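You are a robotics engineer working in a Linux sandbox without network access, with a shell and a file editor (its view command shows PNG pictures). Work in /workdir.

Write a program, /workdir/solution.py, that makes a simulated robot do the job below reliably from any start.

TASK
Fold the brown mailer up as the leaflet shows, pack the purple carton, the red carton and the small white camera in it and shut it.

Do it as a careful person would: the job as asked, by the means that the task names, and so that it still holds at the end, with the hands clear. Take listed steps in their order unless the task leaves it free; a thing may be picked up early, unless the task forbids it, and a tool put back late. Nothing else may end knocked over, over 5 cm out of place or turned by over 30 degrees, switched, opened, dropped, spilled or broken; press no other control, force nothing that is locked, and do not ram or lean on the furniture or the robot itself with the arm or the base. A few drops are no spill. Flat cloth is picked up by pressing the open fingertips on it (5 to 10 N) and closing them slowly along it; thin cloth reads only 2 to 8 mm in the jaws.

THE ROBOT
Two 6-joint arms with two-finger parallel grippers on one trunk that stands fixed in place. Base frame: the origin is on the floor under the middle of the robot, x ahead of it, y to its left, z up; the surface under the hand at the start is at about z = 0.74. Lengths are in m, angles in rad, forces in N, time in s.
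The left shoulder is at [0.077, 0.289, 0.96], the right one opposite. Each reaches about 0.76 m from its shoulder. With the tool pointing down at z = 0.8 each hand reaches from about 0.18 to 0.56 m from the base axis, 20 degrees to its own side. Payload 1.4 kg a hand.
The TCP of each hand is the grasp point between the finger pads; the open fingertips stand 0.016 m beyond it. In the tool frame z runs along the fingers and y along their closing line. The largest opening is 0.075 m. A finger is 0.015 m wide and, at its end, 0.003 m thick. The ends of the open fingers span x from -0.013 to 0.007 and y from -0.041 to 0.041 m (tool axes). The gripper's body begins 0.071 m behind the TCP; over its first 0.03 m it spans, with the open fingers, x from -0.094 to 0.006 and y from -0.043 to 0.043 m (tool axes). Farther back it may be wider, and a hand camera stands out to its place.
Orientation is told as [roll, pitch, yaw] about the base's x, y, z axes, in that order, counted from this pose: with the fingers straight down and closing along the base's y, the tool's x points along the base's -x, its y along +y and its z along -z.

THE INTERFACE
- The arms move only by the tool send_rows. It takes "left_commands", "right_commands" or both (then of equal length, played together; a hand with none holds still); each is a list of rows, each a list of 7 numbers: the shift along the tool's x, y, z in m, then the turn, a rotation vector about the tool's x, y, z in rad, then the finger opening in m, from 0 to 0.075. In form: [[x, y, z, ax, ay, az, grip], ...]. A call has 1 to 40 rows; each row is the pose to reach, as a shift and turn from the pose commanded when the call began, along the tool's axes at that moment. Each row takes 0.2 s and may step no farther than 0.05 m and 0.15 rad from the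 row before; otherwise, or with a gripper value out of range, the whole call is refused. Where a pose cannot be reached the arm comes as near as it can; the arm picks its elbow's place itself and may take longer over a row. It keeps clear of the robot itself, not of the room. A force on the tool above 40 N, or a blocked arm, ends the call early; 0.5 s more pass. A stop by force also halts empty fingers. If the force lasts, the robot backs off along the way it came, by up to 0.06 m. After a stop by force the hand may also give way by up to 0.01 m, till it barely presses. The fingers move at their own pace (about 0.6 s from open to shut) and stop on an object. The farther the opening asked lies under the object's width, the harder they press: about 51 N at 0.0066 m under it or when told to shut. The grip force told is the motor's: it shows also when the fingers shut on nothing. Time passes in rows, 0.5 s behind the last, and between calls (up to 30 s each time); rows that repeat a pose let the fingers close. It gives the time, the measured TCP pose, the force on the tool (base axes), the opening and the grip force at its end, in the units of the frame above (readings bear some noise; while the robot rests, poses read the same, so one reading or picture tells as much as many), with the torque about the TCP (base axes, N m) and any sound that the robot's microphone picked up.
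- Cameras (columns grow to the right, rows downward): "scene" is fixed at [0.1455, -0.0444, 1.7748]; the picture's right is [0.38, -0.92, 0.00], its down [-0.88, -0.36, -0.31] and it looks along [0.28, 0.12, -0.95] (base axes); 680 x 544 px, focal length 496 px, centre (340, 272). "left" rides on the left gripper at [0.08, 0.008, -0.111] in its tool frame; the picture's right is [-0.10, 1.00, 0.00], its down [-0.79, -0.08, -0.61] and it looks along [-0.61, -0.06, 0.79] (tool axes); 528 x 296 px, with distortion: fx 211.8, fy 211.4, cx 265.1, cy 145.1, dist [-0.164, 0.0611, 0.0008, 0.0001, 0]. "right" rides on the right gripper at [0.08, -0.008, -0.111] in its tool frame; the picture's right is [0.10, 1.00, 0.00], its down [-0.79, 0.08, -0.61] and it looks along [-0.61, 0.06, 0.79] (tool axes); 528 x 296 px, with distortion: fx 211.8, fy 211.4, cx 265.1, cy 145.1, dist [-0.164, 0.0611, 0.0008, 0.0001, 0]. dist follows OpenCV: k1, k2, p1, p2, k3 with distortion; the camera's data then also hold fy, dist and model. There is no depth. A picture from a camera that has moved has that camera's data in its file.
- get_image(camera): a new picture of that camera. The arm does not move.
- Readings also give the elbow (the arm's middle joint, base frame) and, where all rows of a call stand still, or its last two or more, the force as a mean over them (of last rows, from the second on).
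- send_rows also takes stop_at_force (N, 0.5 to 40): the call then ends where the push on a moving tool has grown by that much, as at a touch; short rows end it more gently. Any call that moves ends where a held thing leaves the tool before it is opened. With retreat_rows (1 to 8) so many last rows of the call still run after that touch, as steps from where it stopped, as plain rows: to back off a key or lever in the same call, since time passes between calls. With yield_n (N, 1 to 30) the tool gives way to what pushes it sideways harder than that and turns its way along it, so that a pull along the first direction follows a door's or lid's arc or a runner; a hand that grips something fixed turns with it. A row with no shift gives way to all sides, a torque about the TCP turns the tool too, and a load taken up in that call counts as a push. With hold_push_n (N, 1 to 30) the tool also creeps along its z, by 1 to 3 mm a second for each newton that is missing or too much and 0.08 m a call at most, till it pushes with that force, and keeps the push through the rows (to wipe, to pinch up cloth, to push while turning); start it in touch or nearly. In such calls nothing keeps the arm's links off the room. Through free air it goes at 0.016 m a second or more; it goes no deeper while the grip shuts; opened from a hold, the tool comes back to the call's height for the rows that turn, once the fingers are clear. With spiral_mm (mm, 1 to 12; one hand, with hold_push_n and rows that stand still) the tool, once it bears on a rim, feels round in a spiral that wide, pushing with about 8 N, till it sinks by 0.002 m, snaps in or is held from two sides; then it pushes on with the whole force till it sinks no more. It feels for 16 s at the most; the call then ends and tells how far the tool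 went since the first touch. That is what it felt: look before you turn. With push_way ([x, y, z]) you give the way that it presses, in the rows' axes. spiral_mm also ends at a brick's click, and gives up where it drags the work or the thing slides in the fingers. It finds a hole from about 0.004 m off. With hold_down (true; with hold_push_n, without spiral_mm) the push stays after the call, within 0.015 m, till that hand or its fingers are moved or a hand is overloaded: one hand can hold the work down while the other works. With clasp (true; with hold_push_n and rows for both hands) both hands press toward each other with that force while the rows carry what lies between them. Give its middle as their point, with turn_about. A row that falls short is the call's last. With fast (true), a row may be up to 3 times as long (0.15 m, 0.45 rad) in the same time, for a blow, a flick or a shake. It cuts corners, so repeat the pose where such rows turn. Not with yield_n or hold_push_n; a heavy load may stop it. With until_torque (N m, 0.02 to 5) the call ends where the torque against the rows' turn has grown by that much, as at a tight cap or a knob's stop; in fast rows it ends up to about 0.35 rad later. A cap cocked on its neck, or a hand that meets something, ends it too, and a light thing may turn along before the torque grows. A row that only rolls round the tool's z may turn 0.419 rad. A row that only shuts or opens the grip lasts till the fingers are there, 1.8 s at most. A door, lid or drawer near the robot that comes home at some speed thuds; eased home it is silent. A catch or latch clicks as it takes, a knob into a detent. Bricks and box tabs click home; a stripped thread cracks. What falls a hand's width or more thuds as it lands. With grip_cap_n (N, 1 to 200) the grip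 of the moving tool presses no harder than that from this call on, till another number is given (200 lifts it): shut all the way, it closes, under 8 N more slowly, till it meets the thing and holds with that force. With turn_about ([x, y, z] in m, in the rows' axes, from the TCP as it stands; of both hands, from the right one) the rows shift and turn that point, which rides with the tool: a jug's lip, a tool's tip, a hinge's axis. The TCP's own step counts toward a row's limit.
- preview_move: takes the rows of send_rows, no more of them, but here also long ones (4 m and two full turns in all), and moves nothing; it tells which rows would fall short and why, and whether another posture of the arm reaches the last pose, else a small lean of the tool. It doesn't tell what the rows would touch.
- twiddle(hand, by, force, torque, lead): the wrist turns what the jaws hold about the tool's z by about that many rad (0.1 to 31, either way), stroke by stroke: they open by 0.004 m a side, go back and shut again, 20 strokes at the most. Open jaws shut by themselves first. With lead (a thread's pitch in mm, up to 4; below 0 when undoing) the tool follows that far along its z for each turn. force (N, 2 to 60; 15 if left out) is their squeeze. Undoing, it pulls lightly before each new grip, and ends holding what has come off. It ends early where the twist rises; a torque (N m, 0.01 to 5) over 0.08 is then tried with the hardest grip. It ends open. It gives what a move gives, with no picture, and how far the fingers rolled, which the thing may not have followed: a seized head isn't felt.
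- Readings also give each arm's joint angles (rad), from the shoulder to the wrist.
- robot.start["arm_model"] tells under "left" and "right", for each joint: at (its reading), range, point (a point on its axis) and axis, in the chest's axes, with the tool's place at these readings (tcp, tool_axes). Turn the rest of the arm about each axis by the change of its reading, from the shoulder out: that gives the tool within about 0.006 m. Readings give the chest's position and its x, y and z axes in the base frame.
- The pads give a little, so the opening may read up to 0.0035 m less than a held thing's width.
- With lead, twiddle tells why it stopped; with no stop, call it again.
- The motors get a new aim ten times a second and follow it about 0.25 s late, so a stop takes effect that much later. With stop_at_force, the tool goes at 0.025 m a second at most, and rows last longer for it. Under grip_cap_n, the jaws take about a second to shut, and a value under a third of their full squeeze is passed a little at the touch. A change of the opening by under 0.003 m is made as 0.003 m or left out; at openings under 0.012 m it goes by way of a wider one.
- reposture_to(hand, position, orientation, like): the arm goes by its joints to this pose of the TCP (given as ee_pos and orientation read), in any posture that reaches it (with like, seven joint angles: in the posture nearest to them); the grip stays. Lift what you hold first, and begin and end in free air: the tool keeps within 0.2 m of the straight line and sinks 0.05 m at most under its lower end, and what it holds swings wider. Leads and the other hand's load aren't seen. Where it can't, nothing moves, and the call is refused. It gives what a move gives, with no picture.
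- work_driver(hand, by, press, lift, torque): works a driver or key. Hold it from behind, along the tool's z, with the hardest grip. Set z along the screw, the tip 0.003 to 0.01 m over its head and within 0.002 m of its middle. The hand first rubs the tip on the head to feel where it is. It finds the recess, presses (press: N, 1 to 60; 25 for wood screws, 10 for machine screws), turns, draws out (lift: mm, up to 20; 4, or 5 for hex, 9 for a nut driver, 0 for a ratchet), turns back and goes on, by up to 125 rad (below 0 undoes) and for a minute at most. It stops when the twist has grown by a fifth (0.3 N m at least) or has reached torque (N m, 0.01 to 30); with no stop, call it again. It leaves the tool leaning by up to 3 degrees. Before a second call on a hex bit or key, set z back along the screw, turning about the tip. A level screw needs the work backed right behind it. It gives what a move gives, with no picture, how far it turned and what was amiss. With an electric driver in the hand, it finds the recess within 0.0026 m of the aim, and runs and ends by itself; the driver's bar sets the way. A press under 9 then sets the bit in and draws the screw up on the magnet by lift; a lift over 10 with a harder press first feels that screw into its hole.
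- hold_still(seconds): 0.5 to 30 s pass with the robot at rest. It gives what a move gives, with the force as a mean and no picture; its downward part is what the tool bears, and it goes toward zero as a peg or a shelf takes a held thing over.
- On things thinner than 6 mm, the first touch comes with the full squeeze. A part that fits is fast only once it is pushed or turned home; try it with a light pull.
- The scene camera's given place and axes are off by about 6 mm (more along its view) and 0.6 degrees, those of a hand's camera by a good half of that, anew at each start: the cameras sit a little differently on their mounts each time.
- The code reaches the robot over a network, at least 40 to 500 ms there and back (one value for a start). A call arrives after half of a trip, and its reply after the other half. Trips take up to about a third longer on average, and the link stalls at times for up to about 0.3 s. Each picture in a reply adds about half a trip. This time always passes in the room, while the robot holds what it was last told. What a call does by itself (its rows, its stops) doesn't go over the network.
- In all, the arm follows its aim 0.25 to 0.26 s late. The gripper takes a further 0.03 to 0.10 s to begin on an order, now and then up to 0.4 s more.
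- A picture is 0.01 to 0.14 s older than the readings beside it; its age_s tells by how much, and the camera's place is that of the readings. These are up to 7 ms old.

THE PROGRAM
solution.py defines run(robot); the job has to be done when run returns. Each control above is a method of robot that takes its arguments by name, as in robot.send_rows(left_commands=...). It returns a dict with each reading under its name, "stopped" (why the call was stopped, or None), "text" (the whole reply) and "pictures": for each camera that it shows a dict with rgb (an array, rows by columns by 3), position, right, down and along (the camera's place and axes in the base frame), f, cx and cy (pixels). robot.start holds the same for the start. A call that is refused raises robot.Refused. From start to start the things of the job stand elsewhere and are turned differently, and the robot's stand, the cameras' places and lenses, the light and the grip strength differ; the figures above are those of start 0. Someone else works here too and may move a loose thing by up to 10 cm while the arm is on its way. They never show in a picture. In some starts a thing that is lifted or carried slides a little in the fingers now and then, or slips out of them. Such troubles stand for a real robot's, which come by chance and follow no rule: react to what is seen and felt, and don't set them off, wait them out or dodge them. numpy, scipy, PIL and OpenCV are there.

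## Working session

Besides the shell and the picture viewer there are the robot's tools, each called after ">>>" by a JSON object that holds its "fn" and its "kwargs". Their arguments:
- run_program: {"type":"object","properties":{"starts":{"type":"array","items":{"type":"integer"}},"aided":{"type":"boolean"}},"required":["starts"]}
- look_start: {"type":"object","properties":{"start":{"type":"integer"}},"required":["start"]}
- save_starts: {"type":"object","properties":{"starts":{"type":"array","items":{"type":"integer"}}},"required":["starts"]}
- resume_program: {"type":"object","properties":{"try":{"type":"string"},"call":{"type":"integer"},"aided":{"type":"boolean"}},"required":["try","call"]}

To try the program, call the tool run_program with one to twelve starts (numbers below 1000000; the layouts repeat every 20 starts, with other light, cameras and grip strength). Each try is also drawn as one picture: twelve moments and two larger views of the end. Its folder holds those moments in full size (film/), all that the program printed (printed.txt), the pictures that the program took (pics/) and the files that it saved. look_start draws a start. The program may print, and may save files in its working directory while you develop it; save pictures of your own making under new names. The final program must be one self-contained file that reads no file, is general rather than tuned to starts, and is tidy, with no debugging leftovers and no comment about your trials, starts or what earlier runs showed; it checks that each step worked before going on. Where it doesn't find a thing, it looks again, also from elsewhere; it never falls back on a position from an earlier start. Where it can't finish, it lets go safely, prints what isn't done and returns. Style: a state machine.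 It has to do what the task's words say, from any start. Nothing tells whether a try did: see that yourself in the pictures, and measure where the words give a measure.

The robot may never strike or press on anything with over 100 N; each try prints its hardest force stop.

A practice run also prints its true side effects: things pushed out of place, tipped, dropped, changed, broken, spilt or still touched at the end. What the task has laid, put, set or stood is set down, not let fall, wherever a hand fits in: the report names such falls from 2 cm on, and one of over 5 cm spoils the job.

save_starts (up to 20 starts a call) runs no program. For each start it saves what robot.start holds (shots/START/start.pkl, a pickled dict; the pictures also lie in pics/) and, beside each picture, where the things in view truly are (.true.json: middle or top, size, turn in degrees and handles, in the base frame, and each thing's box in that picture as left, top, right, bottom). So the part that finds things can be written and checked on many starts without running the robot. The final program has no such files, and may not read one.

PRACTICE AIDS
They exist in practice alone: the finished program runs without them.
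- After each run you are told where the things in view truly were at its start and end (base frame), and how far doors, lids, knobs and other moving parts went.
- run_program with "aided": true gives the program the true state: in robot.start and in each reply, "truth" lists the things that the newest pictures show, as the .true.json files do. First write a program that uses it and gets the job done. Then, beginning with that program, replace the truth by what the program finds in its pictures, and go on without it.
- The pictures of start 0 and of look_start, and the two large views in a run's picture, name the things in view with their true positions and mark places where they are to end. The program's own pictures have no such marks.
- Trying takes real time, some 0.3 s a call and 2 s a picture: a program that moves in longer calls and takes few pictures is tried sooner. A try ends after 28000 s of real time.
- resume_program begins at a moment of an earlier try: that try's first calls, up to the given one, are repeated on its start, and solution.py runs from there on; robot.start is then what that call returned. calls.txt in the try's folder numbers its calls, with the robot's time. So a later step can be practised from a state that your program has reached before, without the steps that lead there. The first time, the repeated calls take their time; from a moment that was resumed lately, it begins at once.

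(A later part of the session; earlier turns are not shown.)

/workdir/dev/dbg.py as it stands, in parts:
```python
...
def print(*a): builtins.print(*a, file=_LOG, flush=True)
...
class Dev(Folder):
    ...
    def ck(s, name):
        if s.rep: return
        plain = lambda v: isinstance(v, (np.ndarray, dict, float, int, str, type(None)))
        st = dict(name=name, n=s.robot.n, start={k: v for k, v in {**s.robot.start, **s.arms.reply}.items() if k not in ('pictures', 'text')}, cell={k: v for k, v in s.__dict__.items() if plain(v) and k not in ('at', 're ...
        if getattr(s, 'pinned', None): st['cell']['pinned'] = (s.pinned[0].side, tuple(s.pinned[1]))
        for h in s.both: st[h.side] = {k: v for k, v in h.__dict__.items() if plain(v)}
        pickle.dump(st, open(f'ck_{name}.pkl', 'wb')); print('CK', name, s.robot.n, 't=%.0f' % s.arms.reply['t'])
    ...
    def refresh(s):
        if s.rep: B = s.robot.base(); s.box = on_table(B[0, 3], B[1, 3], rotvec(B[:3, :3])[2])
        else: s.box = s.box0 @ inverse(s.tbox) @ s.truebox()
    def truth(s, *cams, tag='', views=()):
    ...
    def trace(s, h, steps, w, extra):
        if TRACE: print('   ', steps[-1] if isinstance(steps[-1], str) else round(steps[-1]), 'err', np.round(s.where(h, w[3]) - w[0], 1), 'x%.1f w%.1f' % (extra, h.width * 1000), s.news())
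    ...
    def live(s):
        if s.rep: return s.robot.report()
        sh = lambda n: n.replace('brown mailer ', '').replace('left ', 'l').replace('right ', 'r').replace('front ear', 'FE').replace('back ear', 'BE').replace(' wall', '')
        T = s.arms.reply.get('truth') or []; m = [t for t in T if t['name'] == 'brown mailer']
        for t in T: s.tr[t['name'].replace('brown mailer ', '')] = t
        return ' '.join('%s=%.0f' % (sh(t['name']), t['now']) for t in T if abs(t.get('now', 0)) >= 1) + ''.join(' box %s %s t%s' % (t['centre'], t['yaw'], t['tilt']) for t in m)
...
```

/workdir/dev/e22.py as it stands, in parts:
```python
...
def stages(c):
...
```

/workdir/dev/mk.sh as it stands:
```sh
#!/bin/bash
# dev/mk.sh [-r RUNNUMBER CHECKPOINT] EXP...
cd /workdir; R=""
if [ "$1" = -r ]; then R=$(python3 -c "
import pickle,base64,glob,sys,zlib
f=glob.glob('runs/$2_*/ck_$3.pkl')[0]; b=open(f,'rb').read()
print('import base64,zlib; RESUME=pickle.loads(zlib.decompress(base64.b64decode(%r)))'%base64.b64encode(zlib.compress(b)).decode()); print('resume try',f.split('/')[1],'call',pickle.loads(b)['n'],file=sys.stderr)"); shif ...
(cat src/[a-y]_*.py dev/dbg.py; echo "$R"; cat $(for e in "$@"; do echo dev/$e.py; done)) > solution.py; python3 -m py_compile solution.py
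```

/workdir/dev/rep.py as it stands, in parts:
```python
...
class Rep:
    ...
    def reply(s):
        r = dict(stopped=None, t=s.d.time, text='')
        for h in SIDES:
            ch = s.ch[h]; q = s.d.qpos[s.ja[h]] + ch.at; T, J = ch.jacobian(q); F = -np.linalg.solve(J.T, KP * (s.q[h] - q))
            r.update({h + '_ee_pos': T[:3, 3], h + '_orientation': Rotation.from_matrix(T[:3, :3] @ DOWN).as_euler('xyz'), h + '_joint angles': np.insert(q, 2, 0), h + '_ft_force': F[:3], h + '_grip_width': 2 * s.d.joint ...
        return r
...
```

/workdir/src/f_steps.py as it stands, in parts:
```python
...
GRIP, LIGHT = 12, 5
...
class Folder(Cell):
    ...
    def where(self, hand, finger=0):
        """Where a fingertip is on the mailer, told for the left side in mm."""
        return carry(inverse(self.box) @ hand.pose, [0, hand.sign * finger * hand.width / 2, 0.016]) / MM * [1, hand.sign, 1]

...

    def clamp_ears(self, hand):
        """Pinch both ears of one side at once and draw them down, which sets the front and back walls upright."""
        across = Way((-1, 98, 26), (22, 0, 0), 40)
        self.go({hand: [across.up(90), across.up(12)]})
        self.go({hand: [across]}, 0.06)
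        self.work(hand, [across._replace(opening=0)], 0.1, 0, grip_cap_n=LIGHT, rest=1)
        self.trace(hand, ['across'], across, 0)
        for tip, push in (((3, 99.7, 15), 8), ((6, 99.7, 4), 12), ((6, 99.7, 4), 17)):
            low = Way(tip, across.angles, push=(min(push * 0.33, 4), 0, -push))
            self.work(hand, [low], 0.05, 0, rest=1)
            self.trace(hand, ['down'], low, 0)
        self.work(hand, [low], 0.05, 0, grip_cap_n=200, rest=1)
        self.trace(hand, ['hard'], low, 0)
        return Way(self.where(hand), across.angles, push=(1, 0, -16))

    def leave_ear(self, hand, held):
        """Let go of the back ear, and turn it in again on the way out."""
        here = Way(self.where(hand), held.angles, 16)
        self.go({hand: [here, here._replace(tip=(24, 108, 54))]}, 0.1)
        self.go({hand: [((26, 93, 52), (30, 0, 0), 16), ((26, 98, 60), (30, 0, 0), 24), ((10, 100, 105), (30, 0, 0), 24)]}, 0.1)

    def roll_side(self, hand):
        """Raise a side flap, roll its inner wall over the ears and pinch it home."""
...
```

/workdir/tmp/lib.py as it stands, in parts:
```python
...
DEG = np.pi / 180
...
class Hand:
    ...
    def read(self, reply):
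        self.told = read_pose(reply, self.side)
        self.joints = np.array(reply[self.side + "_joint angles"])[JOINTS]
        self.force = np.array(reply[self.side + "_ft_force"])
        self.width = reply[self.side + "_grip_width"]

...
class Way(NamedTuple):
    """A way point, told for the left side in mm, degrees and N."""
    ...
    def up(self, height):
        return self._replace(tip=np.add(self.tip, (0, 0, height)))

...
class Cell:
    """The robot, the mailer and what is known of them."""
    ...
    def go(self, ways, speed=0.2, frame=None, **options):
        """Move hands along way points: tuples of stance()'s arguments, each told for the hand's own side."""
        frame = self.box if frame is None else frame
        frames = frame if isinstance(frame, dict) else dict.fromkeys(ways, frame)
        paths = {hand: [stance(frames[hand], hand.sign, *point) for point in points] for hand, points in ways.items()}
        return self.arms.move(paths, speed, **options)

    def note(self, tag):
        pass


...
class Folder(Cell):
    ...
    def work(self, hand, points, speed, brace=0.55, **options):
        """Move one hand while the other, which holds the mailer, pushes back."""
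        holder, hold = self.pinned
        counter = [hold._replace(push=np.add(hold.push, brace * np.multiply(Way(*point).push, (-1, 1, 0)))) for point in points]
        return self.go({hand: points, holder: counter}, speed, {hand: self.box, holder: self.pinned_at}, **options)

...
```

```bash
cd /workdir && python3 - <<'EOF'
import re
p='src/f_steps.py'; s=open(p).read()
s=s.replace("across = Way((-1, 98, 26), (22, 0, 0), 40)","across = Way((-3, 98, 33), (22, 0, 0), 40)")
s=s.replace("for tip, push in (((3, 99.7, 15), 8), ((6, 99.7, 4), 12), ((6, 99.7, 4), 17)):","for tip, push in (((0, 99.7, 22), 10), ((3, 99.7, 11), 16), ((6, 99.7, 4), 20), ((6, 99.7, 4), 25)):")
s=s.replace("push=(min(push * 0.33, 4), 0, -push))","push=(min(push * 0.3, 5), 0, -push))")
open(p,'w').write(s)
EOF
cat > dev/e24.py <<'EOF'
def run(robot):
    c=Dev(robot); h,o=c.both; A=(22,0,0); S=stages(c); c.truth('left','right')
    S['clamp'](); c.ck('clamp'); S['side1'](); c.ck('side1')
    p=c.where(o)
    def mv(z,f,tag,w=0,**k):
        Cell.go(c,{o:[((p[0],100.3,p[2]+z),A,9.6,0,(0,0,-f),w)]},.05,**k); c.live()
        print(tag,'tip',np.round(c.where(o),1),'F',o.force,'w%.1f'%(o.width*1000),c.arms.reply['stopped'],[ (k,v) for k,v in c.arms.reply.items() if 'sound' in k or 'heard' in k or 'micro' in k],[round(c.tr[k]['now'],1) for k in ('right outer wall','right wall top','right inner wall','front wall','back wall')])
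    mv(0,0,'pinch',grip_cap_n=12,rest=1)
    for z,f in ((-2,8),(-4,15),(-6,22),(-8,28)): mv(z,f,'down%d'%f,rest=2)
    c.ck('pulled'); c.note('x')
    mv(-6,0,'ease',rest=1)
    mv(-6,0,'open14',w=14,rest=2)
    mv(-6,0,'open30',w=30,rest=2)
    c.note('y')
EOF
dev/mk.sh -r 038 back e22 e24
```

```text
resume try 038_start11 call 203
```

>>> {"fn": "resume_program", "kwargs": {"try": "038_start11", "call": 203, "aided": true}}

```text
start 11: the program crashed; ended at 291 s after 22 calls; force stops 0; side effects: mailer is still touched; mailer left front ear is still touched; mailer left back ear is still touched; mailer left side is still touched; mailer flap is still touched; picture: runs/042_start11/film.png
truly, at the start (base frame, m): brown mailer middle [0.369, 0.002, 0.741], turned -92.0 degrees; purple carton middle [0.495, -0.225, 0.748], turned -86.0 degrees; brown mailer inside top [0.373, 0.002, 0.743], turned -92.0 degrees; red carton middle [0.634, -0.232, 0.748], turned -119.0 degrees; small white camera middle [0.483, 0.225, 0.754], turned -85.0 degrees; brown mailer right wall top middle [0.363, -0.176, 0.741], turned to 0.0 degrees (shut 90.0, open 0.0); brown mailer right inner wall middle [0.362, -0.214, 0.741], turned to 0.0 degrees (shut 90.0, open 0.0); brown mailer left front ear middle [0.277, 0.133, 0.741], turned to -0.0 degrees (shut 90.0, open 0.0); brown mailer right outer wall middle [0.364, -0.137, 0.741], turned to 0.0 degrees (shut 90.0, open 0.0); brown mailer left outer wall middle [0.373, 0.141, 0.741], turned to 0.0 degrees (shut 90.0, open 0.0); brown mailer left wall top middle [0.375, 0.18, 0.741], turned to 0.0 degrees (shut 90.0, open 0.0); brown mailer left inner wall middle [0.376, 0.218, 0.741], turned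 to 0.0 degrees (shut 90.0, open 0.0); brown mailer right front ear middle [0.269, -0.122, 0.741], turned to -0.0 degrees (shut 90.0, open 0.0); brown mailer right back ear middle [0.46, -0.129, 0.741], turned to 0.0 degrees (shut 90.0, open 0.0); brown mailer front wall middle [0.272, 0.005, 0.741], turned to 0.0 degrees (shut 90.0, open 0.0); travel bottle middle [0.495, -0.32, 0.782], turned -115.0 degrees
truly, at the end (base frame, m): brown mailer middle [0.391, 0.001, 0.742], turned -91.0 degrees; purple carton middle [0.495, -0.225, 0.748], turned -86.0 degrees; brown mailer inside top [0.395, 0.001, 0.743], turned -91.0 degrees; red carton middle [0.634, -0.232, 0.748], turned -119.0 degrees; small white camera middle [0.49, 0.224, 0.754], turned -90.0 degrees; brown mailer left front ear middle [0.354, 0.102, 0.78], turned to 90.0 degrees (shut 90.0, open 0.0); brown mailer left back ear middle [0.426, 0.1, 0.775], turned to 90.3 degrees (shut 90.0, open 0.0); brown mailer left outer wall middle [0.394, 0.14, 0.742], turned to 0.6 degrees (shut 90.0, open 0.0); brown mailer right lid wing middle [0.449, -0.119, 0.873], turned to -1.4 degrees (shut 90.0, open 0.0); brown mailer left wall top middle [0.395, 0.179, 0.742], turned to -0.1 degrees (shut 90.0, open 0.0); brown mailer right front ear middle [0.349, -0.096, 0.78], turned to 93.2 degrees (shut 90.0, open 0.0); brown mailer right back ear middle [0.422, -0.101, 0.775], turned to 86.7 degrees (shut 90.0, open 0.0); brown mailer left inner wall middle [0.396, 0.216, 0.751], turned to 14.7 degrees (shut 90.0, open 0.0); brown mailer front wall middle [0.324, 0.002, 0.776], turned to 81.1 degrees (shut 90.0, open 0.0); brown mailer right outer wall middle [0.388, -0.138, 0.742], turned to -0.0 degrees (shut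 90.0, open 0.0); brown mailer back wall middle [0.452, 0.0, 0.777], turned to 91.7 degrees (shut 90.0, open 0.0)
truly, parts that move: brown mailer right wall top turns from 90 (shut) to 0 (open) degrees: 0 at the start, 0 to 0.1 on the way, 0.1 at the end; brown mailer right inner wall turns from 90 (shut) to 0 (open) degrees: 0 at the start, 0 to 14.5 on the way, 14.5 at the end; brown mailer left front ear turns from 90 (shut) to 0 (open) degrees: -0 at the start, -0 to 92.7 on the way, 90 at the end; brown mailer right outer wall turns from 90 (shut) to 0 (open) degrees: 0 at the start, -0.1 to 0 on the way, -0 at the end; brown mailer left outer wall turns from 90 (shut) to 0 (open) degrees: 0 at the start, 0 to 0.6 on the way, 0.6 at the end; brown mailer left wall top turns from 90 (shut) to 0 (open) degrees: 0 at the start, -0.1 to 0 on the way, -0.1 at the end; brown mailer left inner wall turns from 90 (shut) to 0 (open) degrees: 0 at the start, 0 to 14.7 on the way, 14.7 at the end; brown mailer right front ear turns from 90 (shut) to 0 (open) degrees: -0 at the start, -0 to 93.3 on the way, 93.2 at the end
Traceback (most recent call last):
  File "solution.py", line 1026, in run
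    S['clamp'](); c.ck('clamp'); S['side1'](); c.ck('side1')
    ~~~~~~~~~~^^
  File "solution.py", line 1008, in clamp
    c.leave_ear(o,held); c.note('free*'); assert c.rep or min(c.tr['front wall']['now'],c.tr['back wall']['now'])>84
                                                 ^^^^^^^^^^^^^^^^^^^^^^^^^^^^^^^^^^^^^^^^^^^^^^^^^^^^^^^^^^^^^^^^^^^
AssertionError
```

```bash
cd /workdir && cut -c1-200 $(ls -d runs/* | tail -1)/out.txt
```

```text
    across err [-1.2  0.6 -1.1] x0.0 w2.7 lFE=91 rBE=74 lBE=91 rW=-1 front=79
    down err [-2.7  0.1 -3.1] x0.0 w3.0 lFE=90 front=81
    down err [-3.   2.1 -5.2] x0.0 w3.0 rBE=73 lBE=90 linner=15 box=0.385,0.0,-94.0
    down err [-5.7  2.3  0.3] x0.0 w3.0 rBE=74 box=0.386,0.0,-94.0
    down err [-7.5  2.6 -3.2] x0.0 w3.0 
    hard err [-7.5  2.7 -2.9] x0.0 w2.1 rBE=73
clamped*    box [0.386, 0.0, 0.741] -94.0 0 
free*    box [0.391, 0.001, 0.742] -91.0 0 rBE=87 lid=-2
```

```bash
cd /workdir
cat > dev/e25.py <<'EOF'
def run(robot):
    c=Dev(robot); h,o=c.both; c.truth('scene','left','right')
    def T(): c.live(); return '%.0f/%.0f/%.0f w%.1f'%(c.tr['front wall']['now'],c.tr['left front ear']['now'],c.tr['left back ear']['now'],h.width*1000)
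    def attempt(kink,cap,du=0,dv=0,dy=0,z0=28):
        def at(u,z,k,push=0,opening=0): return Way((u+du,99.7+dv-(61.5-u+9)*np.tan(k*DEG),z),(22,0,k+dy),opening,0,(min(.3*push,4.5),0,-push))
        c.go({h:[at(-4,z0+12,kink,0,36)]}); c.go({h:[at(-4,z0,kink,0,36)]},.06)
        log=[]
        c.work(h,[at(-4,z0,kink)],.1,0,grip_cap_n=cap,rest=1); log.append(T())
        for u,z,p in ((0,z0-8,6),(4,z0-16,11),(5,z0-20,15)):
            c.work(h,[at(u,z,kink,p)],.05,0,rest=1); log.append(T())
        c.work(h,[at(5,z0-20,kink,15),at(5,z0-20,0,15)],.05,0,grip_cap_n=200,rest=1); log.append(T())
        print((kink,cap,du,dv,dy),' | '.join(log),np.round(c.where(h),0),c.tr['brown mailer']['centre'][:2],c.tr['brown mailer']['yaw'],'back %.0f'%c.tr['back wall']['now'])
        here=Way(c.where(h),(22,0,0))
        c.go({h:[here,here._replace(opening=36),at(-4,z0+20,0,0,36)]},.1); c.truth('left'); c.refresh()
    c.go({h:[((-4,98,120),(22,0,0),36)]})
    attempt(5,5); attempt(5,5,dv=2.5,dy=-2); attempt(5,5,dv=-2.5,dy=-2); attempt(5,5,du=3,dy=2); attempt(8,5); attempt(5,10); attempt(-5,5); attempt(0,5)
EOF
dev/mk.sh -r 038 back e22 e25
```

```text
resume try 038_start11 call 203
```

>>> {"fn": "resume_program", "kwargs": {"try": "038_start11", "call": 203, "aided": true}}

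```text
start 11: the program ran to its end; ended at 380 s after 76 calls; force stops 0; side effects: mailer right back ear is still touched; mailer right dust is still touched; picture: runs/043_start11/film.png
truly, at the start (base frame, m): brown mailer middle [0.369, 0.002, 0.741], turned -92.0 degrees; purple carton middle [0.495, -0.225, 0.748], turned -86.0 degrees; brown mailer inside top [0.373, 0.002, 0.743], turned -92.0 degrees; red carton middle [0.634, -0.232, 0.748], turned -119.0 degrees; small white camera middle [0.483, 0.225, 0.754], turned -85.0 degrees; brown mailer right wall top middle [0.363, -0.176, 0.741], turned to 0.0 degrees (shut 90.0, open 0.0); brown mailer right inner wall middle [0.362, -0.214, 0.741], turned to 0.0 degrees (shut 90.0, open 0.0); brown mailer left front ear middle [0.277, 0.133, 0.741], turned to -0.0 degrees (shut 90.0, open 0.0); brown mailer right outer wall middle [0.364, -0.137, 0.741], turned to 0.0 degrees (shut 90.0, open 0.0); brown mailer left outer wall middle [0.373, 0.141, 0.741], turned to 0.0 degrees (shut 90.0, open 0.0); brown mailer left wall top middle [0.375, 0.18, 0.741], turned to 0.0 degrees (shut 90.0, open 0.0); brown mailer left inner wall middle [0.376, 0.218, 0.741], turned to 0.0 degrees (shut 90.0, open 0.0); brown mailer right front ear middle [0.269, -0.122, 0.741], turned to -0.0 degrees (shut 90.0, open 0.0); brown mailer right back ear middle [0.46, -0.129, 0.741], turned to 0.0 degrees (shut 90.0, open 0.0); brown mailer front wall middle [0.272, 0.005, 0.741], turned to 0.0 degrees (shut 90.0, open 0.0); travel bottle middle [0.495, -0.32, 0.782], turned -115.0 degrees
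truly, at the end (base frame, m): brown mailer middle [0.395, -0.003, 0.741], turned -102.0 degrees; purple carton middle [0.495, -0.225, 0.748], turned -86.0 degrees; brown mailer inside top [0.399, -0.004, 0.743], turned -102.0 degrees; red carton middle [0.634, -0.232, 0.748], turned -119.0 degrees; small white camera middle [0.529, 0.214, 0.754], turned -99.0 degrees; brown mailer left front ear middle [0.376, 0.103, 0.78], turned to 89.0 degrees (shut 90.0, open 0.0); brown mailer right outer wall middle [0.367, -0.139, 0.742], turned to 0.0 degrees (shut 90.0, open 0.0); brown mailer right back ear middle [0.407, -0.119, 0.775], turned to 67.0 degrees (shut 90.0, open 0.0); brown mailer right front ear middle [0.336, -0.092, 0.78], turned to 92.7 degrees (shut 90.0, open 0.0); brown mailer left back ear middle [0.448, 0.088, 0.775], turned to 88.7 degrees (shut 90.0, open 0.0); brown mailer right wall top middle [0.359, -0.178, 0.742], turned to 0.1 degrees (shut 90.0, open 0.0); brown mailer left outer wall middle [0.424, 0.133, 0.742], turned to 0.0 degrees (shut 90.0, open 0.0); brown mailer right inner wall middle [0.352, -0.214, 0.75], turned to 14.5 degrees (shut 90.0, open 0.0); brown mailer left wall top middle [0.431, 0.171, 0.742], turned to -0.1 degrees (shut 90.0, open 0.0); brown mailer left lid wing middle [0.481, 0.1, 0.873], turned to -1.1 degrees (shut 90.0, open 0.0); brown mailer front wall middle [0.329, 0.01, 0.776], turned to 79.6 degrees (shut 90.0, open 0.0)
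truly, parts that move: brown mailer right wall top turns from 90 (shut) to 0 (open) degrees: 0 at the start, 0 to 0.1 on the way, 0.1 at the end; brown mailer right inner wall turns from 90 (shut) to 0 (open) degrees: 0 at the start, 0 to 14.5 on the way, 14.5 at the end; brown mailer left front ear turns from 90 (shut) to 0 (open) degrees: -0 at the start, -0 to 95.9 on the way, 89 at the end; brown mailer right outer wall turns from 90 (shut) to 0 (open) degrees: 0 at the start, 0 to 0.1 on the way, 0 at the end; brown mailer left outer wall turns from 90 (shut) to 0 (open) degrees: 0 at the start, 0 to 0 on the way, 0 at the end; brown mailer left wall top turns from 90 (shut) to 0 (open) degrees: 0 at the start, -0.1 to 0 on the way, -0.1 at the end; brown mailer left inner wall turns from 90 (shut) to 0 (open) degrees: 0 at the start, 0 to 14.6 on the way, 14.6 at the end; brown mailer right front ear turns from 90 (shut) to 0 (open) degrees: -0 at the start, -0 to 93.2 on the way, 92.7 at the end
```

```bash
cd /workdir && cut -c1-200 $(ls -d runs/* | tail -1)/out.txt
```

```text
(5, 5, 0, 0, 0) 80/89/88 w2.7 | 85/88/88 w3.0 | 92/89/88 w3.3 | 92/89/88 w3.3 | 92/89/88 w2.1 [ -0. 101.   6.] [0.386, -0.003] -94.0 back 92
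(5, 5, 0, 2.5, -2) 80/91/90 w2.7 | 86/89/89 w3.0 | 92/89/89 w3.0 | 92/90/89 w3.0 | 92/90/90 w2.1 [  1. 100.   6.] [0.388, -0.003] -95.0 back 92
(5, 5, 0, -2.5, -2) 80/92/92 w3.0 | 88/91/91 w3.0 | 92/90/90 w3.0 | 92/90/90 w3.3 | 92/90/90 w2.1 [-2. 98.  6.] [0.388, -0.005] -95.0 back 92
(5, 5, 3, 0, 2) 80/95/93 w3.3 | 87/96/94 w3.6 | 92/96/94 w3.6 | 92/96/94 w3.6 | 92/95/94 w2.4 [ 5. 97.  6.] [0.389, -0.004] -95.0 back 92
    box [0.389, -0.004, 0.741] -96.0 0 lFE=93 lBE=97
(8, 5, 0, 0, 0) 80/92/90 w3.3 | 85/93/92 w3.6 | 92/93/92 w3.6 | 92/93/92 w3.6 | 92/92/92 w2.4 [ 0. 95.  7.] [0.388, -0.007] -96.0 back 92
(5, 10, 0, 0, 0) 80/96/94 w3.3 | 87/91/90 w3.0 | 92/91/91 w3.0 | 92/91/91 w3.3 | 92/91/91 w3.0 [ 1. 99.  7.] [0.388, -0.007] -96.0 back 92
(-5, 5, 0, 0, 0) 79/88/90 w3.0 | 83/90/91 w3.3 | 91/90/90 w3.3 | 91/90/90 w3.3 | 91/90/90 w2.1 [  4. 103.   6.] [0.391, -0.004] -99.0 back 92
    box [0.391, -0.003, 0.741] -99.0 0 front wall=80
(0, 5, 0, 0, 0) 79/88/89 w2.4 | 79/89/89 w2.1 | 80/89/88 w2.1 | 87/89/88 w3.0 | 87/89/89 w2.1 [  4. 101.   6.] [0.395, -0.003] -102.0 back 92
    box [0.395, -0.003, 0.741] -102.0 0 front wall=80
```

```bash
cd /workdir
python3 - <<'EOF'
p='src/f_steps.py'; s=open(p).read()
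a=s.index("    def clamp_ears"); b=s.index("    def leave_ear")
s=s[:a]+'''    def clamp_ears(self, hand):
        """Pinch both ears of one side at once and draw them down, which sets the front wall upright.

        Jaws that stand askew kink the front ear, so that a light grip takes hold of that one.
        """

        def at(u, z, push=0, opening=0, skew=5):
            return Way((u, 99.7 - (70 - u) * np.tan(skew * DEG), z), (22, 0, skew), opening, 0, (0.3 * push, 0, -push))

        across = at(-4, 28, opening=36)
        self.go({hand: [across.up(90), across.up(12)]})
        self.go({hand: [across]}, 0.06)
        self.work(hand, [at(-4, 28)], 0.1, 0, grip_cap_n=LIGHT, rest=1)
        self.trace(hand, ['across'], across, 0)
        for way in (at(0, 20, 6), at(4, 12, 11), at(4, 9, 13)):
            self.work(hand, [way], 0.05, 0, rest=1)
            self.trace(hand, ['down'], way, 0)
        self.work(hand, [at(4, 9, 13), at(4, 9, 13, skew=0)], 0.05, 0, grip_cap_n=200, rest=1)
        self.trace(hand, ['hard'], way, 0)
        return Way(self.where(hand) + (2, 0, 2), (22, 0, 0), push=(1, 0, -16))

'''+s[b:]
open(p,'w').write(s)
EOF
dev/mk.sh -r 038 back e22 e24
```

```text
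resume try 038_start11 call 203
```

>>> {"fn": "resume_program", "kwargs": {"try": "038_start11", "call": 203, "aided": true}}

```text
start 11: the program ran to its end; ended at 332 s after 68 calls; force stops 0; side effects: mailer is still touched; mailer left front ear is still touched; mailer left back ear is still touched; mailer left side is still touched; mailer flap is still touched; mailer right back ear is still touched; picture: runs/044_start11/film.png
truly, at the start (base frame, m): brown mailer middle [0.369, 0.002, 0.741], turned -92.0 degrees; purple carton middle [0.495, -0.225, 0.748], turned -86.0 degrees; brown mailer inside top [0.373, 0.002, 0.743], turned -92.0 degrees; red carton middle [0.634, -0.232, 0.748], turned -119.0 degrees; small white camera middle [0.483, 0.225, 0.754], turned -85.0 degrees; brown mailer right wall top middle [0.363, -0.176, 0.741], turned to 0.0 degrees (shut 90.0, open 0.0); brown mailer right inner wall middle [0.362, -0.214, 0.741], turned to 0.0 degrees (shut 90.0, open 0.0); brown mailer left front ear middle [0.277, 0.133, 0.741], turned to -0.0 degrees (shut 90.0, open 0.0); brown mailer right outer wall middle [0.364, -0.137, 0.741], turned to 0.0 degrees (shut 90.0, open 0.0); brown mailer left outer wall middle [0.373, 0.141, 0.741], turned to 0.0 degrees (shut 90.0, open 0.0); brown mailer left wall top middle [0.375, 0.18, 0.741], turned to 0.0 degrees (shut 90.0, open 0.0); brown mailer left inner wall middle [0.376, 0.218, 0.741], turned to 0.0 degrees (shut 90.0, open 0.0); brown mailer right front ear middle [0.269, -0.122, 0.741], turned to -0.0 degrees (shut 90.0, open 0.0); brown mailer right back ear middle [0.46, -0.129, 0.741], turned to 0.0 degrees (shut 90.0, open 0.0); brown mailer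 front wall middle [0.272, 0.005, 0.741], turned to 0.0 degrees (shut 90.0, open 0.0); travel bottle middle [0.495, -0.32, 0.782], turned -115.0 degrees
truly, at the end (base frame, m): brown mailer middle [0.385, -0.002, 0.742], turned -93.0 degrees; purple carton middle [0.495, -0.225, 0.748], turned -86.0 degrees; red carton middle [0.634, -0.232, 0.748], turned -119.0 degrees; small white camera middle [0.488, 0.224, 0.754], turned -89.0 degrees; brown mailer right front ear middle [0.347, -0.099, 0.775], turned to 90.2 degrees (shut 90.0, open 0.0); brown mailer left front ear middle [0.359, 0.101, 0.775], turned to 89.0 degrees (shut 90.0, open 0.0); brown mailer left outer wall middle [0.393, 0.137, 0.742], turned to 0.5 degrees (shut 90.0, open 0.0); brown mailer left back ear middle [0.424, 0.097, 0.775], turned to 89.0 degrees (shut 90.0, open 0.0); brown mailer right outer wall middle [0.377, -0.14, 0.742], turned to 0.0 degrees (shut 90.0, open 0.0); brown mailer right back ear middle [0.415, -0.118, 0.776], turned to 58.5 degrees (shut 90.0, open 0.0); brown mailer left wall top middle [0.396, 0.176, 0.742], turned to -0.1 degrees (shut 90.0, open 0.0); brown mailer right wall top middle [0.375, -0.179, 0.743], turned to -0.6 degrees (shut 90.0, open 0.0); brown mailer front wall middle [0.325, 0.002, 0.777], turned to 92.1 degrees (shut 90.0, open 0.0); brown mailer left inner wall middle [0.398, 0.213, 0.751], turned to 14.7 degrees (shut 90.0, open 0.0); brown mailer right inner wall middle [0.372, -0.216, 0.752], turned to 15.7 degrees (shut 90.0, open 0.0); brown mailer back wall middle [0.446, -0.005, 0.778], turned to 91.7 degrees (shut 90.0, open 0.0)
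truly, parts that move: brown mailer right wall top turns from 90 (shut) to 0 (open) degrees: 0 at the start, -0.8 to 13.3 on the way, -0.6 at the end; brown mailer right inner wall turns from 90 (shut) to 0 (open) degrees: 0 at the start, 0 to 35.8 on the way, 15.7 at the end; brown mailer left front ear turns from 90 (shut) to 0 (open) degrees: -0 at the start, -0 to 92.7 on the way, 89 at the end; brown mailer right outer wall turns from 90 (shut) to 0 (open) degrees: 0 at the start, -1.1 to 5.9 on the way, 0 at the end; brown mailer left outer wall turns from 90 (shut) to 0 (open) degrees: 0 at the start, 0 to 0.6 on the way, 0.5 at the end; brown mailer left wall top turns from 90 (shut) to 0 (open) degrees: 0 at the start, -0.1 to 0 on the way, -0.1 at the end; brown mailer left inner wall turns from 90 (shut) to 0 (open) degrees: 0 at the start, 0 to 14.7 on the way, 14.7 at the end; brown mailer right front ear turns from 90 (shut) to 0 (open) degrees: -0 at the start, -0 to 110.1 on the way, 90.2 at the end
```

```bash
cd /workdir && cut -c1-200 $(ls -d runs/* | tail -1)/out.txt
```

```text
    across err [-4.7  4.  -3.6] x0.0 w3.0 lFE=90 lBE=89 rW=-1 box=0.383,-0.003,-93.0
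    down err [-4.8  5.4 -3. ] x0.0 w3.0 lFE=89 lBE=88 front=87 box=0.384,-0.003,-93.0
    down err [-5.6  6.5 -3.2] x0.0 w3.3 rBE=74 front=92 box=0.385,-0.002,-93.0
    down err [-4.2  6.6 -2.4] x0.0 w3.3 box=0.385,-0.002,-94.0
    hard err [-4.6  6.2 -2.3] x0.0 w2.1 lBE=89
clamped*    box [0.385, -0.002, 0.741] -94.0 0 
free*    box [0.386, -0.002, 0.742] -93.0 0 rBE=81 lid=-5
CK clamp 224 t=290
    25 err [-2.8 -0.9 -0. ] x-0.1 w50.1 rinner=18 top=2 router=4 linner=15 box=0.386,-0.002,-93.0
    52 err [-2.   0.1 -1. ] x0.0 w40.2 rinner=36 top=13 router=6
    78 err [ 1.5 -7.9  4.8] x-1.3 w29.1 rBE=82
    105 err [-0.6 -0.4 -2.7] x-1.4 w22.2 
raised*    box [0.385, -0.002, 0.742] -93.0 0 rinner wall=16 rwall top=-1
    62 err [ 0.1 -4.6  3.1] x-0.8 w0.0 rinner=16 router=-1 box=0.385,-0.002,-93.0
    96 err [ 0.7 -3.1  3.2] x-1.2 w30.3 
    123 err [-2.1 -0.3 -3.8] x-1.6 w55.2 
    147 err [-3.   2.8 -6.4] x-2.0 w72.0 
    172 err [-3.2  2.7 -6. ] x-2.0 w69.0 
flat*    box [0.385, -0.002, 0.742] -93.0 0 
    200 err [-10.2   8.8 -12.7] x-1.5 w61.2 
    230 err [-5.2 -8.2  1.4] x-1.1 w42.3 rFE=98 rBE=88 box=0.386,-0.002,-93.0
half*    box [0.386, -0.002, 0.741] -93.0 0 
    243 err [ -4.5 -11.2   4.7] x0.0 w31.2 rFE=104 rBE=91
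    252 err [ -4.  -15.4   6.3] x0.0 w24.3 rFE=110 rBE=95
    260 err [ -2.  -15.9   1.9] x0.0 w18.3 rFE=106 rBE=88
    266 err [  0.2 -17.4   1.8] x0.0 w13.2 rFE=107
    270 err [  2.3 -20.    3.5] x0.0 w10.2 
down*    box [0.386, -0.002, 0.742] -93.0 0 
CK side1 257 t=320
pinch tip [-4.9 97.6 21.4] F [-1.3  1.2 -2. ] w2.1 None [] [0.1, -0.7, 15.7, 92.2, 91.7]
down8 tip [-7.6 98.6 18.8] F [-1.1  0.   9.5] w2.7 None [] [0.1, -0.7, 15.7, 92.2, 91.7]
down15 tip [-8.6 98.7 17.3] F [-0.9  1.3 18.1] w2.7 None [] [0.1, -0.7, 15.7, 92.2, 91.7]
down22 tip [-14.4 100.6   2.4] F [ 2.   2.6 16.9] w2.7 None [] [0.1, -0.7, 15.7, 92.2, 91.7]
down28 tip [-15.2 101.4   0.6] F [ 3.   2.1 23.4] w2.7 None [] [0.1, -0.7, 15.7, 92.2, 91.7]
CK pulled 262 t=327
x    box [0.385, -0.002, 0.741] -93.0 0 
ease tip [-6.7 98.  10.1] F [ 1.1  1.3 -4.2] w2.7 None [] [0.1, -0.7, 15.7, 92.1, 91.7]
open14 tip [ -9.9 100.6  12.4] F [ 0.3 -0.5 -1.9] w13.8 None [] [0.0, -0.6, 15.7, 92.1, 91.7]
open30 tip [-9.  99.8 14.8] F [-0.5  1.  -0.4] w29.7 None [] [0.0, -0.6, 15.7, 92.1, 91.7]
y    box [0.385, -0.002, 0.742] -93.0 0 
```

```bash
cd /workdir
python3 - <<'EOF'
p='src/f_steps.py'; s=open(p).read()
s=s.replace("self.go({hand: [((26, 93, 52), (30, 0, 0), 16), ((26, 98, 60), (30, 0, 0), 24), ((10, 100, 105), (30, 0, 0), 24)]}, 0.1)",
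"self.go({hand: [((26, 82, 52), (30, 0, 10), 16, 0, (0, -1, 0))] * 2 + [((26, 96, 56), (30, 0, 0), 30), ((10, 98, 105), (30, 0, 0), 30)]}, 0.1)")
open(p,'w').write(s)
p='dev/e22.py'; s=open(p).read()
s=s.replace("c.tr['back wall']['now'])>84","c.tr['back wall']['now'],c.tr[o.side+' back ear']['now'])>86")
open(p,'w').write(s)
EOF
dev/mk.sh -r 038 back e22 e24
```

```text
resume try 038_start11 call 203
```

>>> {"fn": "resume_program", "kwargs": {"try": "038_start11", "call": 203, "aided": true}}

```text
start 11: the program crashed; ended at 291 s after 21 calls; force stops 0; side effects: mailer is still touched; mailer left front ear is still touched; mailer left back ear is still touched; mailer left side is still touched; mailer left dust is still touched; picture: runs/045_start11/film.png
truly, at the start (base frame, m): brown mailer middle [0.369, 0.002, 0.741], turned -92.0 degrees; purple carton middle [0.495, -0.225, 0.748], turned -86.0 degrees; brown mailer inside top [0.373, 0.002, 0.743], turned -92.0 degrees; red carton middle [0.634, -0.232, 0.748], turned -119.0 degrees; small white camera middle [0.483, 0.225, 0.754], turned -85.0 degrees; brown mailer right wall top middle [0.363, -0.176, 0.741], turned to 0.0 degrees (shut 90.0, open 0.0); brown mailer right inner wall middle [0.362, -0.214, 0.741], turned to 0.0 degrees (shut 90.0, open 0.0); brown mailer left front ear middle [0.277, 0.133, 0.741], turned to -0.0 degrees (shut 90.0, open 0.0); brown mailer right outer wall middle [0.364, -0.137, 0.741], turned to 0.0 degrees (shut 90.0, open 0.0); brown mailer left outer wall middle [0.373, 0.141, 0.741], turned to 0.0 degrees (shut 90.0, open 0.0); brown mailer left wall top middle [0.375, 0.18, 0.741], turned to 0.0 degrees (shut 90.0, open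 0.0); brown mailer left inner wall middle [0.376, 0.218, 0.741], turned to 0.0 degrees (shut 90.0, open 0.0); brown mailer right front ear middle [0.269, -0.122, 0.741], turned to -0.0 degrees (shut 90.0, open 0.0); brown mailer right back ear middle [0.46, -0.129, 0.741], turned to 0.0 degrees (shut 90.0, open 0.0); brown mailer front wall middle [0.272, 0.005, 0.741], turned to 0.0 degrees (shut 90.0, open 0.0); travel bottle middle [0.495, -0.32, 0.782], turned -115.0 degrees
truly, at the end (base frame, m): brown mailer middle [0.39, -0.002, 0.742], turned -91.0 degrees; purple carton middle [0.495, -0.225, 0.748], turned -86.0 degrees; brown mailer inside top [0.394, -0.002, 0.744], turned -91.0 degrees; red carton middle [0.634, -0.232, 0.748], turned -119.0 degrees; small white camera middle [0.487, 0.224, 0.754], turned -89.0 degrees; brown mailer left front ear middle [0.355, 0.1, 0.778], turned to 88.8 degrees (shut 90.0, open 0.0); brown mailer left outer wall middle [0.393, 0.137, 0.742], turned to 0.6 degrees (shut 90.0, open 0.0); brown mailer left back ear middle [0.425, 0.098, 0.775], turned to 89.1 degrees (shut 90.0, open 0.0); brown mailer right lid wing middle [0.449, -0.121, 0.874], turned to -1.4 degrees (shut 90.0, open 0.0); brown mailer left wall top middle [0.394, 0.176, 0.742], turned to -0.1 degrees (shut 90.0, open 0.0); brown mailer right front ear middle [0.35, -0.099, 0.78], turned to 93.3 degrees (shut 90.0, open 0.0); brown mailer right back ear middle [0.42, -0.098, 0.776], turned to 99.0 degrees (shut 90.0, open 0.0); brown mailer left inner wall middle [0.395, 0.213, 0.75], turned to 14.7 degrees (shut 90.0, open 0.0); brown mailer front wall middle [0.325, 0.0, 0.777], turned to 84.1 degrees (shut 90.0, open 0.0); brown mailer right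 outer wall middle [0.386, -0.141, 0.743], turned to -0.0 degrees (shut 90.0, open 0.0); brown mailer lid middle [0.452, -0.003, 0.873], turned to -5.0 degrees (shut 90.0, open 0.0)
truly, parts that move: brown mailer right wall top turns from 90 (shut) to 0 (open) degrees: 0 at the start, 0 to 0.1 on the way, 0.1 at the end; brown mailer right inner wall turns from 90 (shut) to 0 (open) degrees: 0 at the start, 0 to 14.5 on the way, 14.5 at the end; brown mailer left front ear turns from 90 (shut) to 0 (open) degrees: -0 at the start, -0 to 92.7 on the way, 88.8 at the end; brown mailer right outer wall turns from 90 (shut) to 0 (open) degrees: 0 at the start, 0 to 0 on the way, -0 at the end; brown mailer left outer wall turns from 90 (shut) to 0 (open) degrees: 0 at the start, 0 to 0.7 on the way, 0.6 at the end; brown mailer left wall top turns from 90 (shut) to 0 (open) degrees: 0 at the start, -0.1 to 0 on the way, -0.1 at the end; brown mailer left inner wall turns from 90 (shut) to 0 (open) degrees: 0 at the start, 0 to 14.7 on the way, 14.7 at the end; brown mailer right front ear turns from 90 (shut) to 0 (open) degrees: -0 at the start, -0 to 93.3 on the way, 93.3 at the end
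Traceback (most recent call last):
  File "solution.py", line 1032, in run
    S['clamp'](); c.ck('clamp'); S['side1'](); c.ck('side1')
    ~~~~~~~~~~^^
  File "solution.py", line 1014, in clamp
    c.leave_ear(o,held); c.note('free*'); assert c.rep or min(c.tr['front wall']['now'],c.tr['back wall']['now'],c.tr[o.side+' back ear']['now'])>86
                                                 ^^^^^^^^^^^^^^^^^^^^^^^^^^^^^^^^^^^^^^^^^^^^^^^^^^^^^^^^^^^^^^^^^^^^^^^^^^^^^^^^^^^^^^^^^^^^^^^^^^^
AssertionError
```

```bash
cd /workdir && cut -c1-200 $(ls -d runs/* | tail -1)/out.txt
```

```text
    across err [-5.4  4.6 -4. ] x0.0 w2.7 lFE=89 lBE=88 box=0.383,-0.003,-92.0
    down err [-5.6  5.3 -3. ] x0.0 w3.0 lFE=88 rW=-1 front=87 box=0.384,-0.003,-93.0
    down err [-6.3  6.6 -2.7] x0.0 w3.3 front=92 box=0.385,-0.003,-93.0
    down err [-5.7  6.2 -2.9] x0.0 w3.3 lFE=89 linner=15
    hard err [-4.2  6.1 -1.8] x0.0 w2.1 rBE=74 box=0.385,-0.002,-94.0
clamped*    box [0.385, -0.002, 0.741] -94.0 0 front wall=84
free*    box [0.39, -0.002, 0.742] -91.0 0 rBE=99 lid=-5
```

```bash
cd /workdir
python3 - <<'EOF'
p='src/f_steps.py'; s=open(p).read()
s=s.replace("""        self.work(hand, [at(4, 9, 13), at(4, 9, 13, skew=0)], 0.05, 0, grip_cap_n=200, rest=1)
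        self.trace(hand, ['hard'], way, 0)
        return Way(self.where(hand) + (2, 0, 2), (22, 0, 0), push=(1, 0, -16))
""","""        self.work(hand, [way], 0.05, 0, grip_cap_n=200, rest=1)
        self.trace(hand, ['hard'], way, 0)
        return at(2, 9, skew=3)._replace(push=(1.5, -1.5, -17))
""")
open(p,'w').write(s)
EOF
dev/mk.sh -r 038 back e22 e24
```

```text
resume try 038_start11 call 203
```

>>> {"fn": "resume_program", "kwargs": {"try": "038_start11", "call": 203, "aided": true}}

```text
start 11: the program ran to its end; ended at 338 s after 71 calls; force stops 0; side effects: mailer left front ear is still touched; mailer left back ear is still touched; mailer right inner is still touched; mailer flap is still touched; picture: runs/046_start11/film.png
truly, at the start (base frame, m): brown mailer middle [0.369, 0.002, 0.741], turned -92.0 degrees; purple carton middle [0.495, -0.225, 0.748], turned -86.0 degrees; brown mailer inside top [0.373, 0.002, 0.743], turned -92.0 degrees; red carton middle [0.634, -0.232, 0.748], turned -119.0 degrees; small white camera middle [0.483, 0.225, 0.754], turned -85.0 degrees; brown mailer right wall top middle [0.363, -0.176, 0.741], turned to 0.0 degrees (shut 90.0, open 0.0); brown mailer right inner wall middle [0.362, -0.214, 0.741], turned to 0.0 degrees (shut 90.0, open 0.0); brown mailer left front ear middle [0.277, 0.133, 0.741], turned to -0.0 degrees (shut 90.0, open 0.0); brown mailer right outer wall middle [0.364, -0.137, 0.741], turned to 0.0 degrees (shut 90.0, open 0.0); brown mailer left outer wall middle [0.373, 0.141, 0.741], turned to 0.0 degrees (shut 90.0, open 0.0); brown mailer left wall top middle [0.375, 0.18, 0.741], turned to 0.0 degrees (shut 90.0, open 0.0); brown mailer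 left inner wall middle [0.376, 0.218, 0.741], turned to 0.0 degrees (shut 90.0, open 0.0); brown mailer right front ear middle [0.269, -0.122, 0.741], turned to -0.0 degrees (shut 90.0, open 0.0); brown mailer right back ear middle [0.46, -0.129, 0.741], turned to 0.0 degrees (shut 90.0, open 0.0); brown mailer front wall middle [0.272, 0.005, 0.741], turned to 0.0 degrees (shut 90.0, open 0.0); travel bottle middle [0.495, -0.32, 0.782], turned -115.0 degrees
truly, at the end (base frame, m): brown mailer middle [0.392, -0.003, 0.742], turned -90.0 degrees; purple carton middle [0.495, -0.225, 0.748], turned -86.0 degrees; red carton middle [0.634, -0.232, 0.748], turned -119.0 degrees; small white camera middle [0.486, 0.224, 0.754], turned -88.0 degrees; brown mailer right outer wall middle [0.391, -0.106, 0.778], turned to 90.0 degrees (shut 90.0, open 0.0); brown mailer right inner wall middle [0.391, -0.094, 0.783], turned to 116.2 degrees (shut 90.0, open 0.0); brown mailer right front ear middle [0.358, -0.103, 0.776], turned to 89.9 degrees (shut 90.0, open 0.0); brown mailer left front ear middle [0.359, 0.097, 0.775], turned to 90.9 degrees (shut 90.0, open 0.0); brown mailer left back ear middle [0.426, 0.096, 0.775], turned to 90.9 degrees (shut 90.0, open 0.0); brown mailer left outer wall middle [0.392, 0.136, 0.742], turned to 0.5 degrees (shut 90.0, open 0.0); brown mailer right wall top middle [0.391, -0.103, 0.816], turned to 53.6 degrees (shut 90.0, open 0.0); brown mailer left wall top middle [0.393, 0.175, 0.742], turned to -0.1 degrees (shut 90.0, open 0.0); brown mailer front wall middle [0.331, -0.002, 0.777], turned to 91.2 degrees (shut 90.0, open 0.0); brown mailer left inner wall middle [0.393, 0.212, 0.751], turned to 14.7 degrees (shut 90.0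, open 0.0); brown mailer back wall middle [0.453, -0.003, 0.778], turned to 90.9 degrees (shut 90.0, open 0.0); brown mailer right lid wing middle [0.453, -0.121, 0.874], turned to -1.5 degrees (shut 90.0, open 0.0)
truly, parts that move: brown mailer right wall top turns from 90 (shut) to 0 (open) degrees: 0 at the start, 0 to 61.4 on the way, 53.6 at the end; brown mailer right inner wall turns from 90 (shut) to 0 (open) degrees: 0 at the start, 0 to 138.4 on the way, 116.2 at the end; brown mailer left front ear turns from 90 (shut) to 0 (open) degrees: -0 at the start, -0 to 92.7 on the way, 90.9 at the end; brown mailer right outer wall turns from 90 (shut) to 0 (open) degrees: 0 at the start, -1.3 to 90.6 on the way, 90 at the end; brown mailer left outer wall turns from 90 (shut) to 0 (open) degrees: 0 at the start, 0 to 0.9 on the way, 0.5 at the end; brown mailer left wall top turns from 90 (shut) to 0 (open) degrees: 0 at the start, -0.1 to 0 on the way, -0.1 at the end; brown mailer left inner wall turns from 90 (shut) to 0 (open) degrees: 0 at the start, 0 to 14.7 on the way, 14.7 at the end; brown mailer right front ear turns from 90 (shut) to 0 (open) degrees: -0 at the start, -0 to 98.1 on the way, 89.9 at the end
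```

```bash
cd /workdir && cut -c1-200 $(ls -d runs/* | tail -1)/out.txt
```

```text
    across err [-4.7  4.  -3.6] x0.0 w3.0 lFE=90 lBE=89 rW=-1 box=0.383,-0.003,-93.0
    down err [-5.9  5.7 -2.4] x0.0 w3.0 lFE=89 lBE=88 front=87 box=0.384,-0.003,-93.0
    down err [-6.8  6.8 -4.3] x0.0 w3.3 rBE=74 front=92 box=0.384,-0.002,-93.0
    down err [-6.7  6.3 -3.1] x0.0 w3.3 
    hard err [-5.7  6.6 -2.7] x0.0 w2.4 
clamped*    box [0.384, -0.002, 0.741] -93.0 0 
free*    box [0.391, -0.003, 0.743] -90.0 1 rBE=99 lid=-4
CK clamp 224 t=290
    25 err [-2.7 -1.5  0.8] x-0.2 w49.5 rinner=19 lBE=89 top=3 router=2 linner=15 box=0.391,-0.003,-91.0
    52 err [-1.2 -1.4  1. ] x-0.5 w39.9 rinner=29 top=9 router=14
    78 err [-1.6 -0.1 -1.2] x-0.4 w30.0 rinner=30 top=10 router=38
    105 err [-0.7 -0.1 -1.5] x-0.5 w23.4 top=9 router=64
raised*    box [0.391, -0.003, 0.743] -91.0 1 rinner wall=16 rwall top=1
    62 err [-0.6 -4.2  2.5] x-0.7 w0.0 rinner=17 top=2 router=41
    96 err [-0.9 -1.2  1.1] x-0.9 w30.0 rinner=24 top=6 router=66
    123 err [-1.7 -0.2 -1.7] x-1.1 w54.9 rinner=28 top=8 rW=-2 router=87 rBE=99
    147 err [-1.6 -0.2 -0.9] x-1.2 w71.7 top=14 rinner=47 router=90 rW=-3
    172 err [-1.5  2.9 -3. ] x-1.6 w71.7 rinner=77 box=0.39,-0.003,-91.0
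flat*    box [0.39, -0.003, 0.742] -91.0 1 
    200 err [ 2.2 -1.1  6.3] x1.0 w61.2 rinner=93 lFE=90 router=91 rFE=98 rW=-2 back=91
    230 err [3.  1.7 1.2] x1.1 w39.9 rinner=129 router=90 rFE=97 top=15 lBE=90 rBE=97 front=91 box=0.391,-0.003,-91.0
half*    box [0.391, -0.003, 0.742] -91.0 0 rinner wall=130 rwall top=13
    243 err [1.2 0.2 2. ] x0.0 w30.9 rinner=138 rFE=92 box=0.39,-0.003,-91.0
    252 err [ 1.8 -0.6  3.8] x0.0 w23.4 rinner=132 rFE=90 top=30 box=0.391,-0.003,-91.0
    260 err [ 1.8 -1.8  4.7] x0.0 w16.5 rinner=126 lFE=91 top=44 lBE=91
    266 err [3.2 1.3 4.1] x0.0 w8.7 rinner=124 lFE=90 top=55 lBE=90
    270 err [ 3.2 -6.3  3.7] x0.0 w13.2 rinner=120 lFE=91 box=0.391,-0.003,-90.0
down*    box [0.391, -0.003, 0.742] -90.0 0 rinner wall=123
CK side1 260 t=325
pinch tip [-5.  98.3 22.7] F [-1.   0.7 -0.3] w9.0 None [] [90.4, 57.8, 121.6, 91.2, 90.9]
down8 tip [-7.  99.4 20. ] F [-0.7  0.5 10.2] w9.0 None [] [90.4, 59.3, 120.2, 91.2, 90.9]
down15 tip [-9.3 99.3 13.4] F [-1.1  0.1 15.8] w9.3 None [] [90.4, 60.2, 119.4, 91.2, 90.9]
down22 tip [-13.7 100.7   2.2] F [ 3.1  2.  17.6] w9.0 None [] [90.3, 60.6, 119.0, 91.2, 90.9]
down28 tip [-15.7 101.7  -1.2] F [ 1.   1.9 23.9] w9.0 None [] [90.3, 61.3, 118.4, 91.2, 90.9]
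CK pulled 265 t=332
x    box [0.391, -0.003, 0.741] -90.0 0 
ease tip [-6.5 99.2  9.1] F [0.1 1.  1. ] w9.0 None [] [90.3, 61.4, 118.3, 91.2, 90.9]
open14 tip [-6.4 97.9 15.2] F [ 0.7  0.3 -1.3] w14.1 None [] [90.3, 57.3, 119.1, 91.2, 90.9]
open30 tip [-7.  98.5 15.3] F [ 0.7  1.6 -1.5] w30.3 None [] [90.0, 53.6, 116.2, 91.2, 90.9]
y    box [0.392, -0.003, 0.742] -90.0 0 
```

```bash
cd /workdir
cat > dev/e26.py <<'EOF'
def run(robot):
    c=Dev(robot); h,o=c.both; c.truth('left','right')
    def mv(u,z,a,f,tag,w=0,**k):
        Cell.go(c,{o:[((u,100.3,z),(a,0,0),9.6,0,(0,0,-f),w,(-62,0,60))]},.05,**k); c.live()
        print(tag,'tip',np.round(c.where(o),1),'F',o.force,'w%.1f'%(o.width*1000),c.arms.reply['stopped'],[ (k,v) for k,v in c.arms.reply.items() if 'sound' in k or 'heard' in k or 'micro' in k or 'reach' in k],[round(c.tr[k]['now'],1) for k in ('right outer wall','right wall top','right inner wall','front wall','back wall')])
    mv(-8,22,22,0,'open',w=17)
    mv(26,24,42,0,'tilt',w=17,rest=1); c.ck('tilted')
    mv(26,22,42,0,'pinch',grip_cap_n=5,rest=1)
    for z,f in ((16,5),(14,10),(13,16),(13,22),(13,28)): mv(26,z,42,f,'down%d'%f,rest=2)
    c.ck('pulled'); c.note('x')
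    mv(26,16,42,0,'ease',rest=1)
    mv(26,20,42,0,'open14',w=15,rest=2)
    mv(26,22,42,0,'open30',w=30,rest=2)
    c.note('y')
EOF
dev/mk.sh -r 046 side1 e22 e26
```

```text
resume try 046_start11 call 260
```

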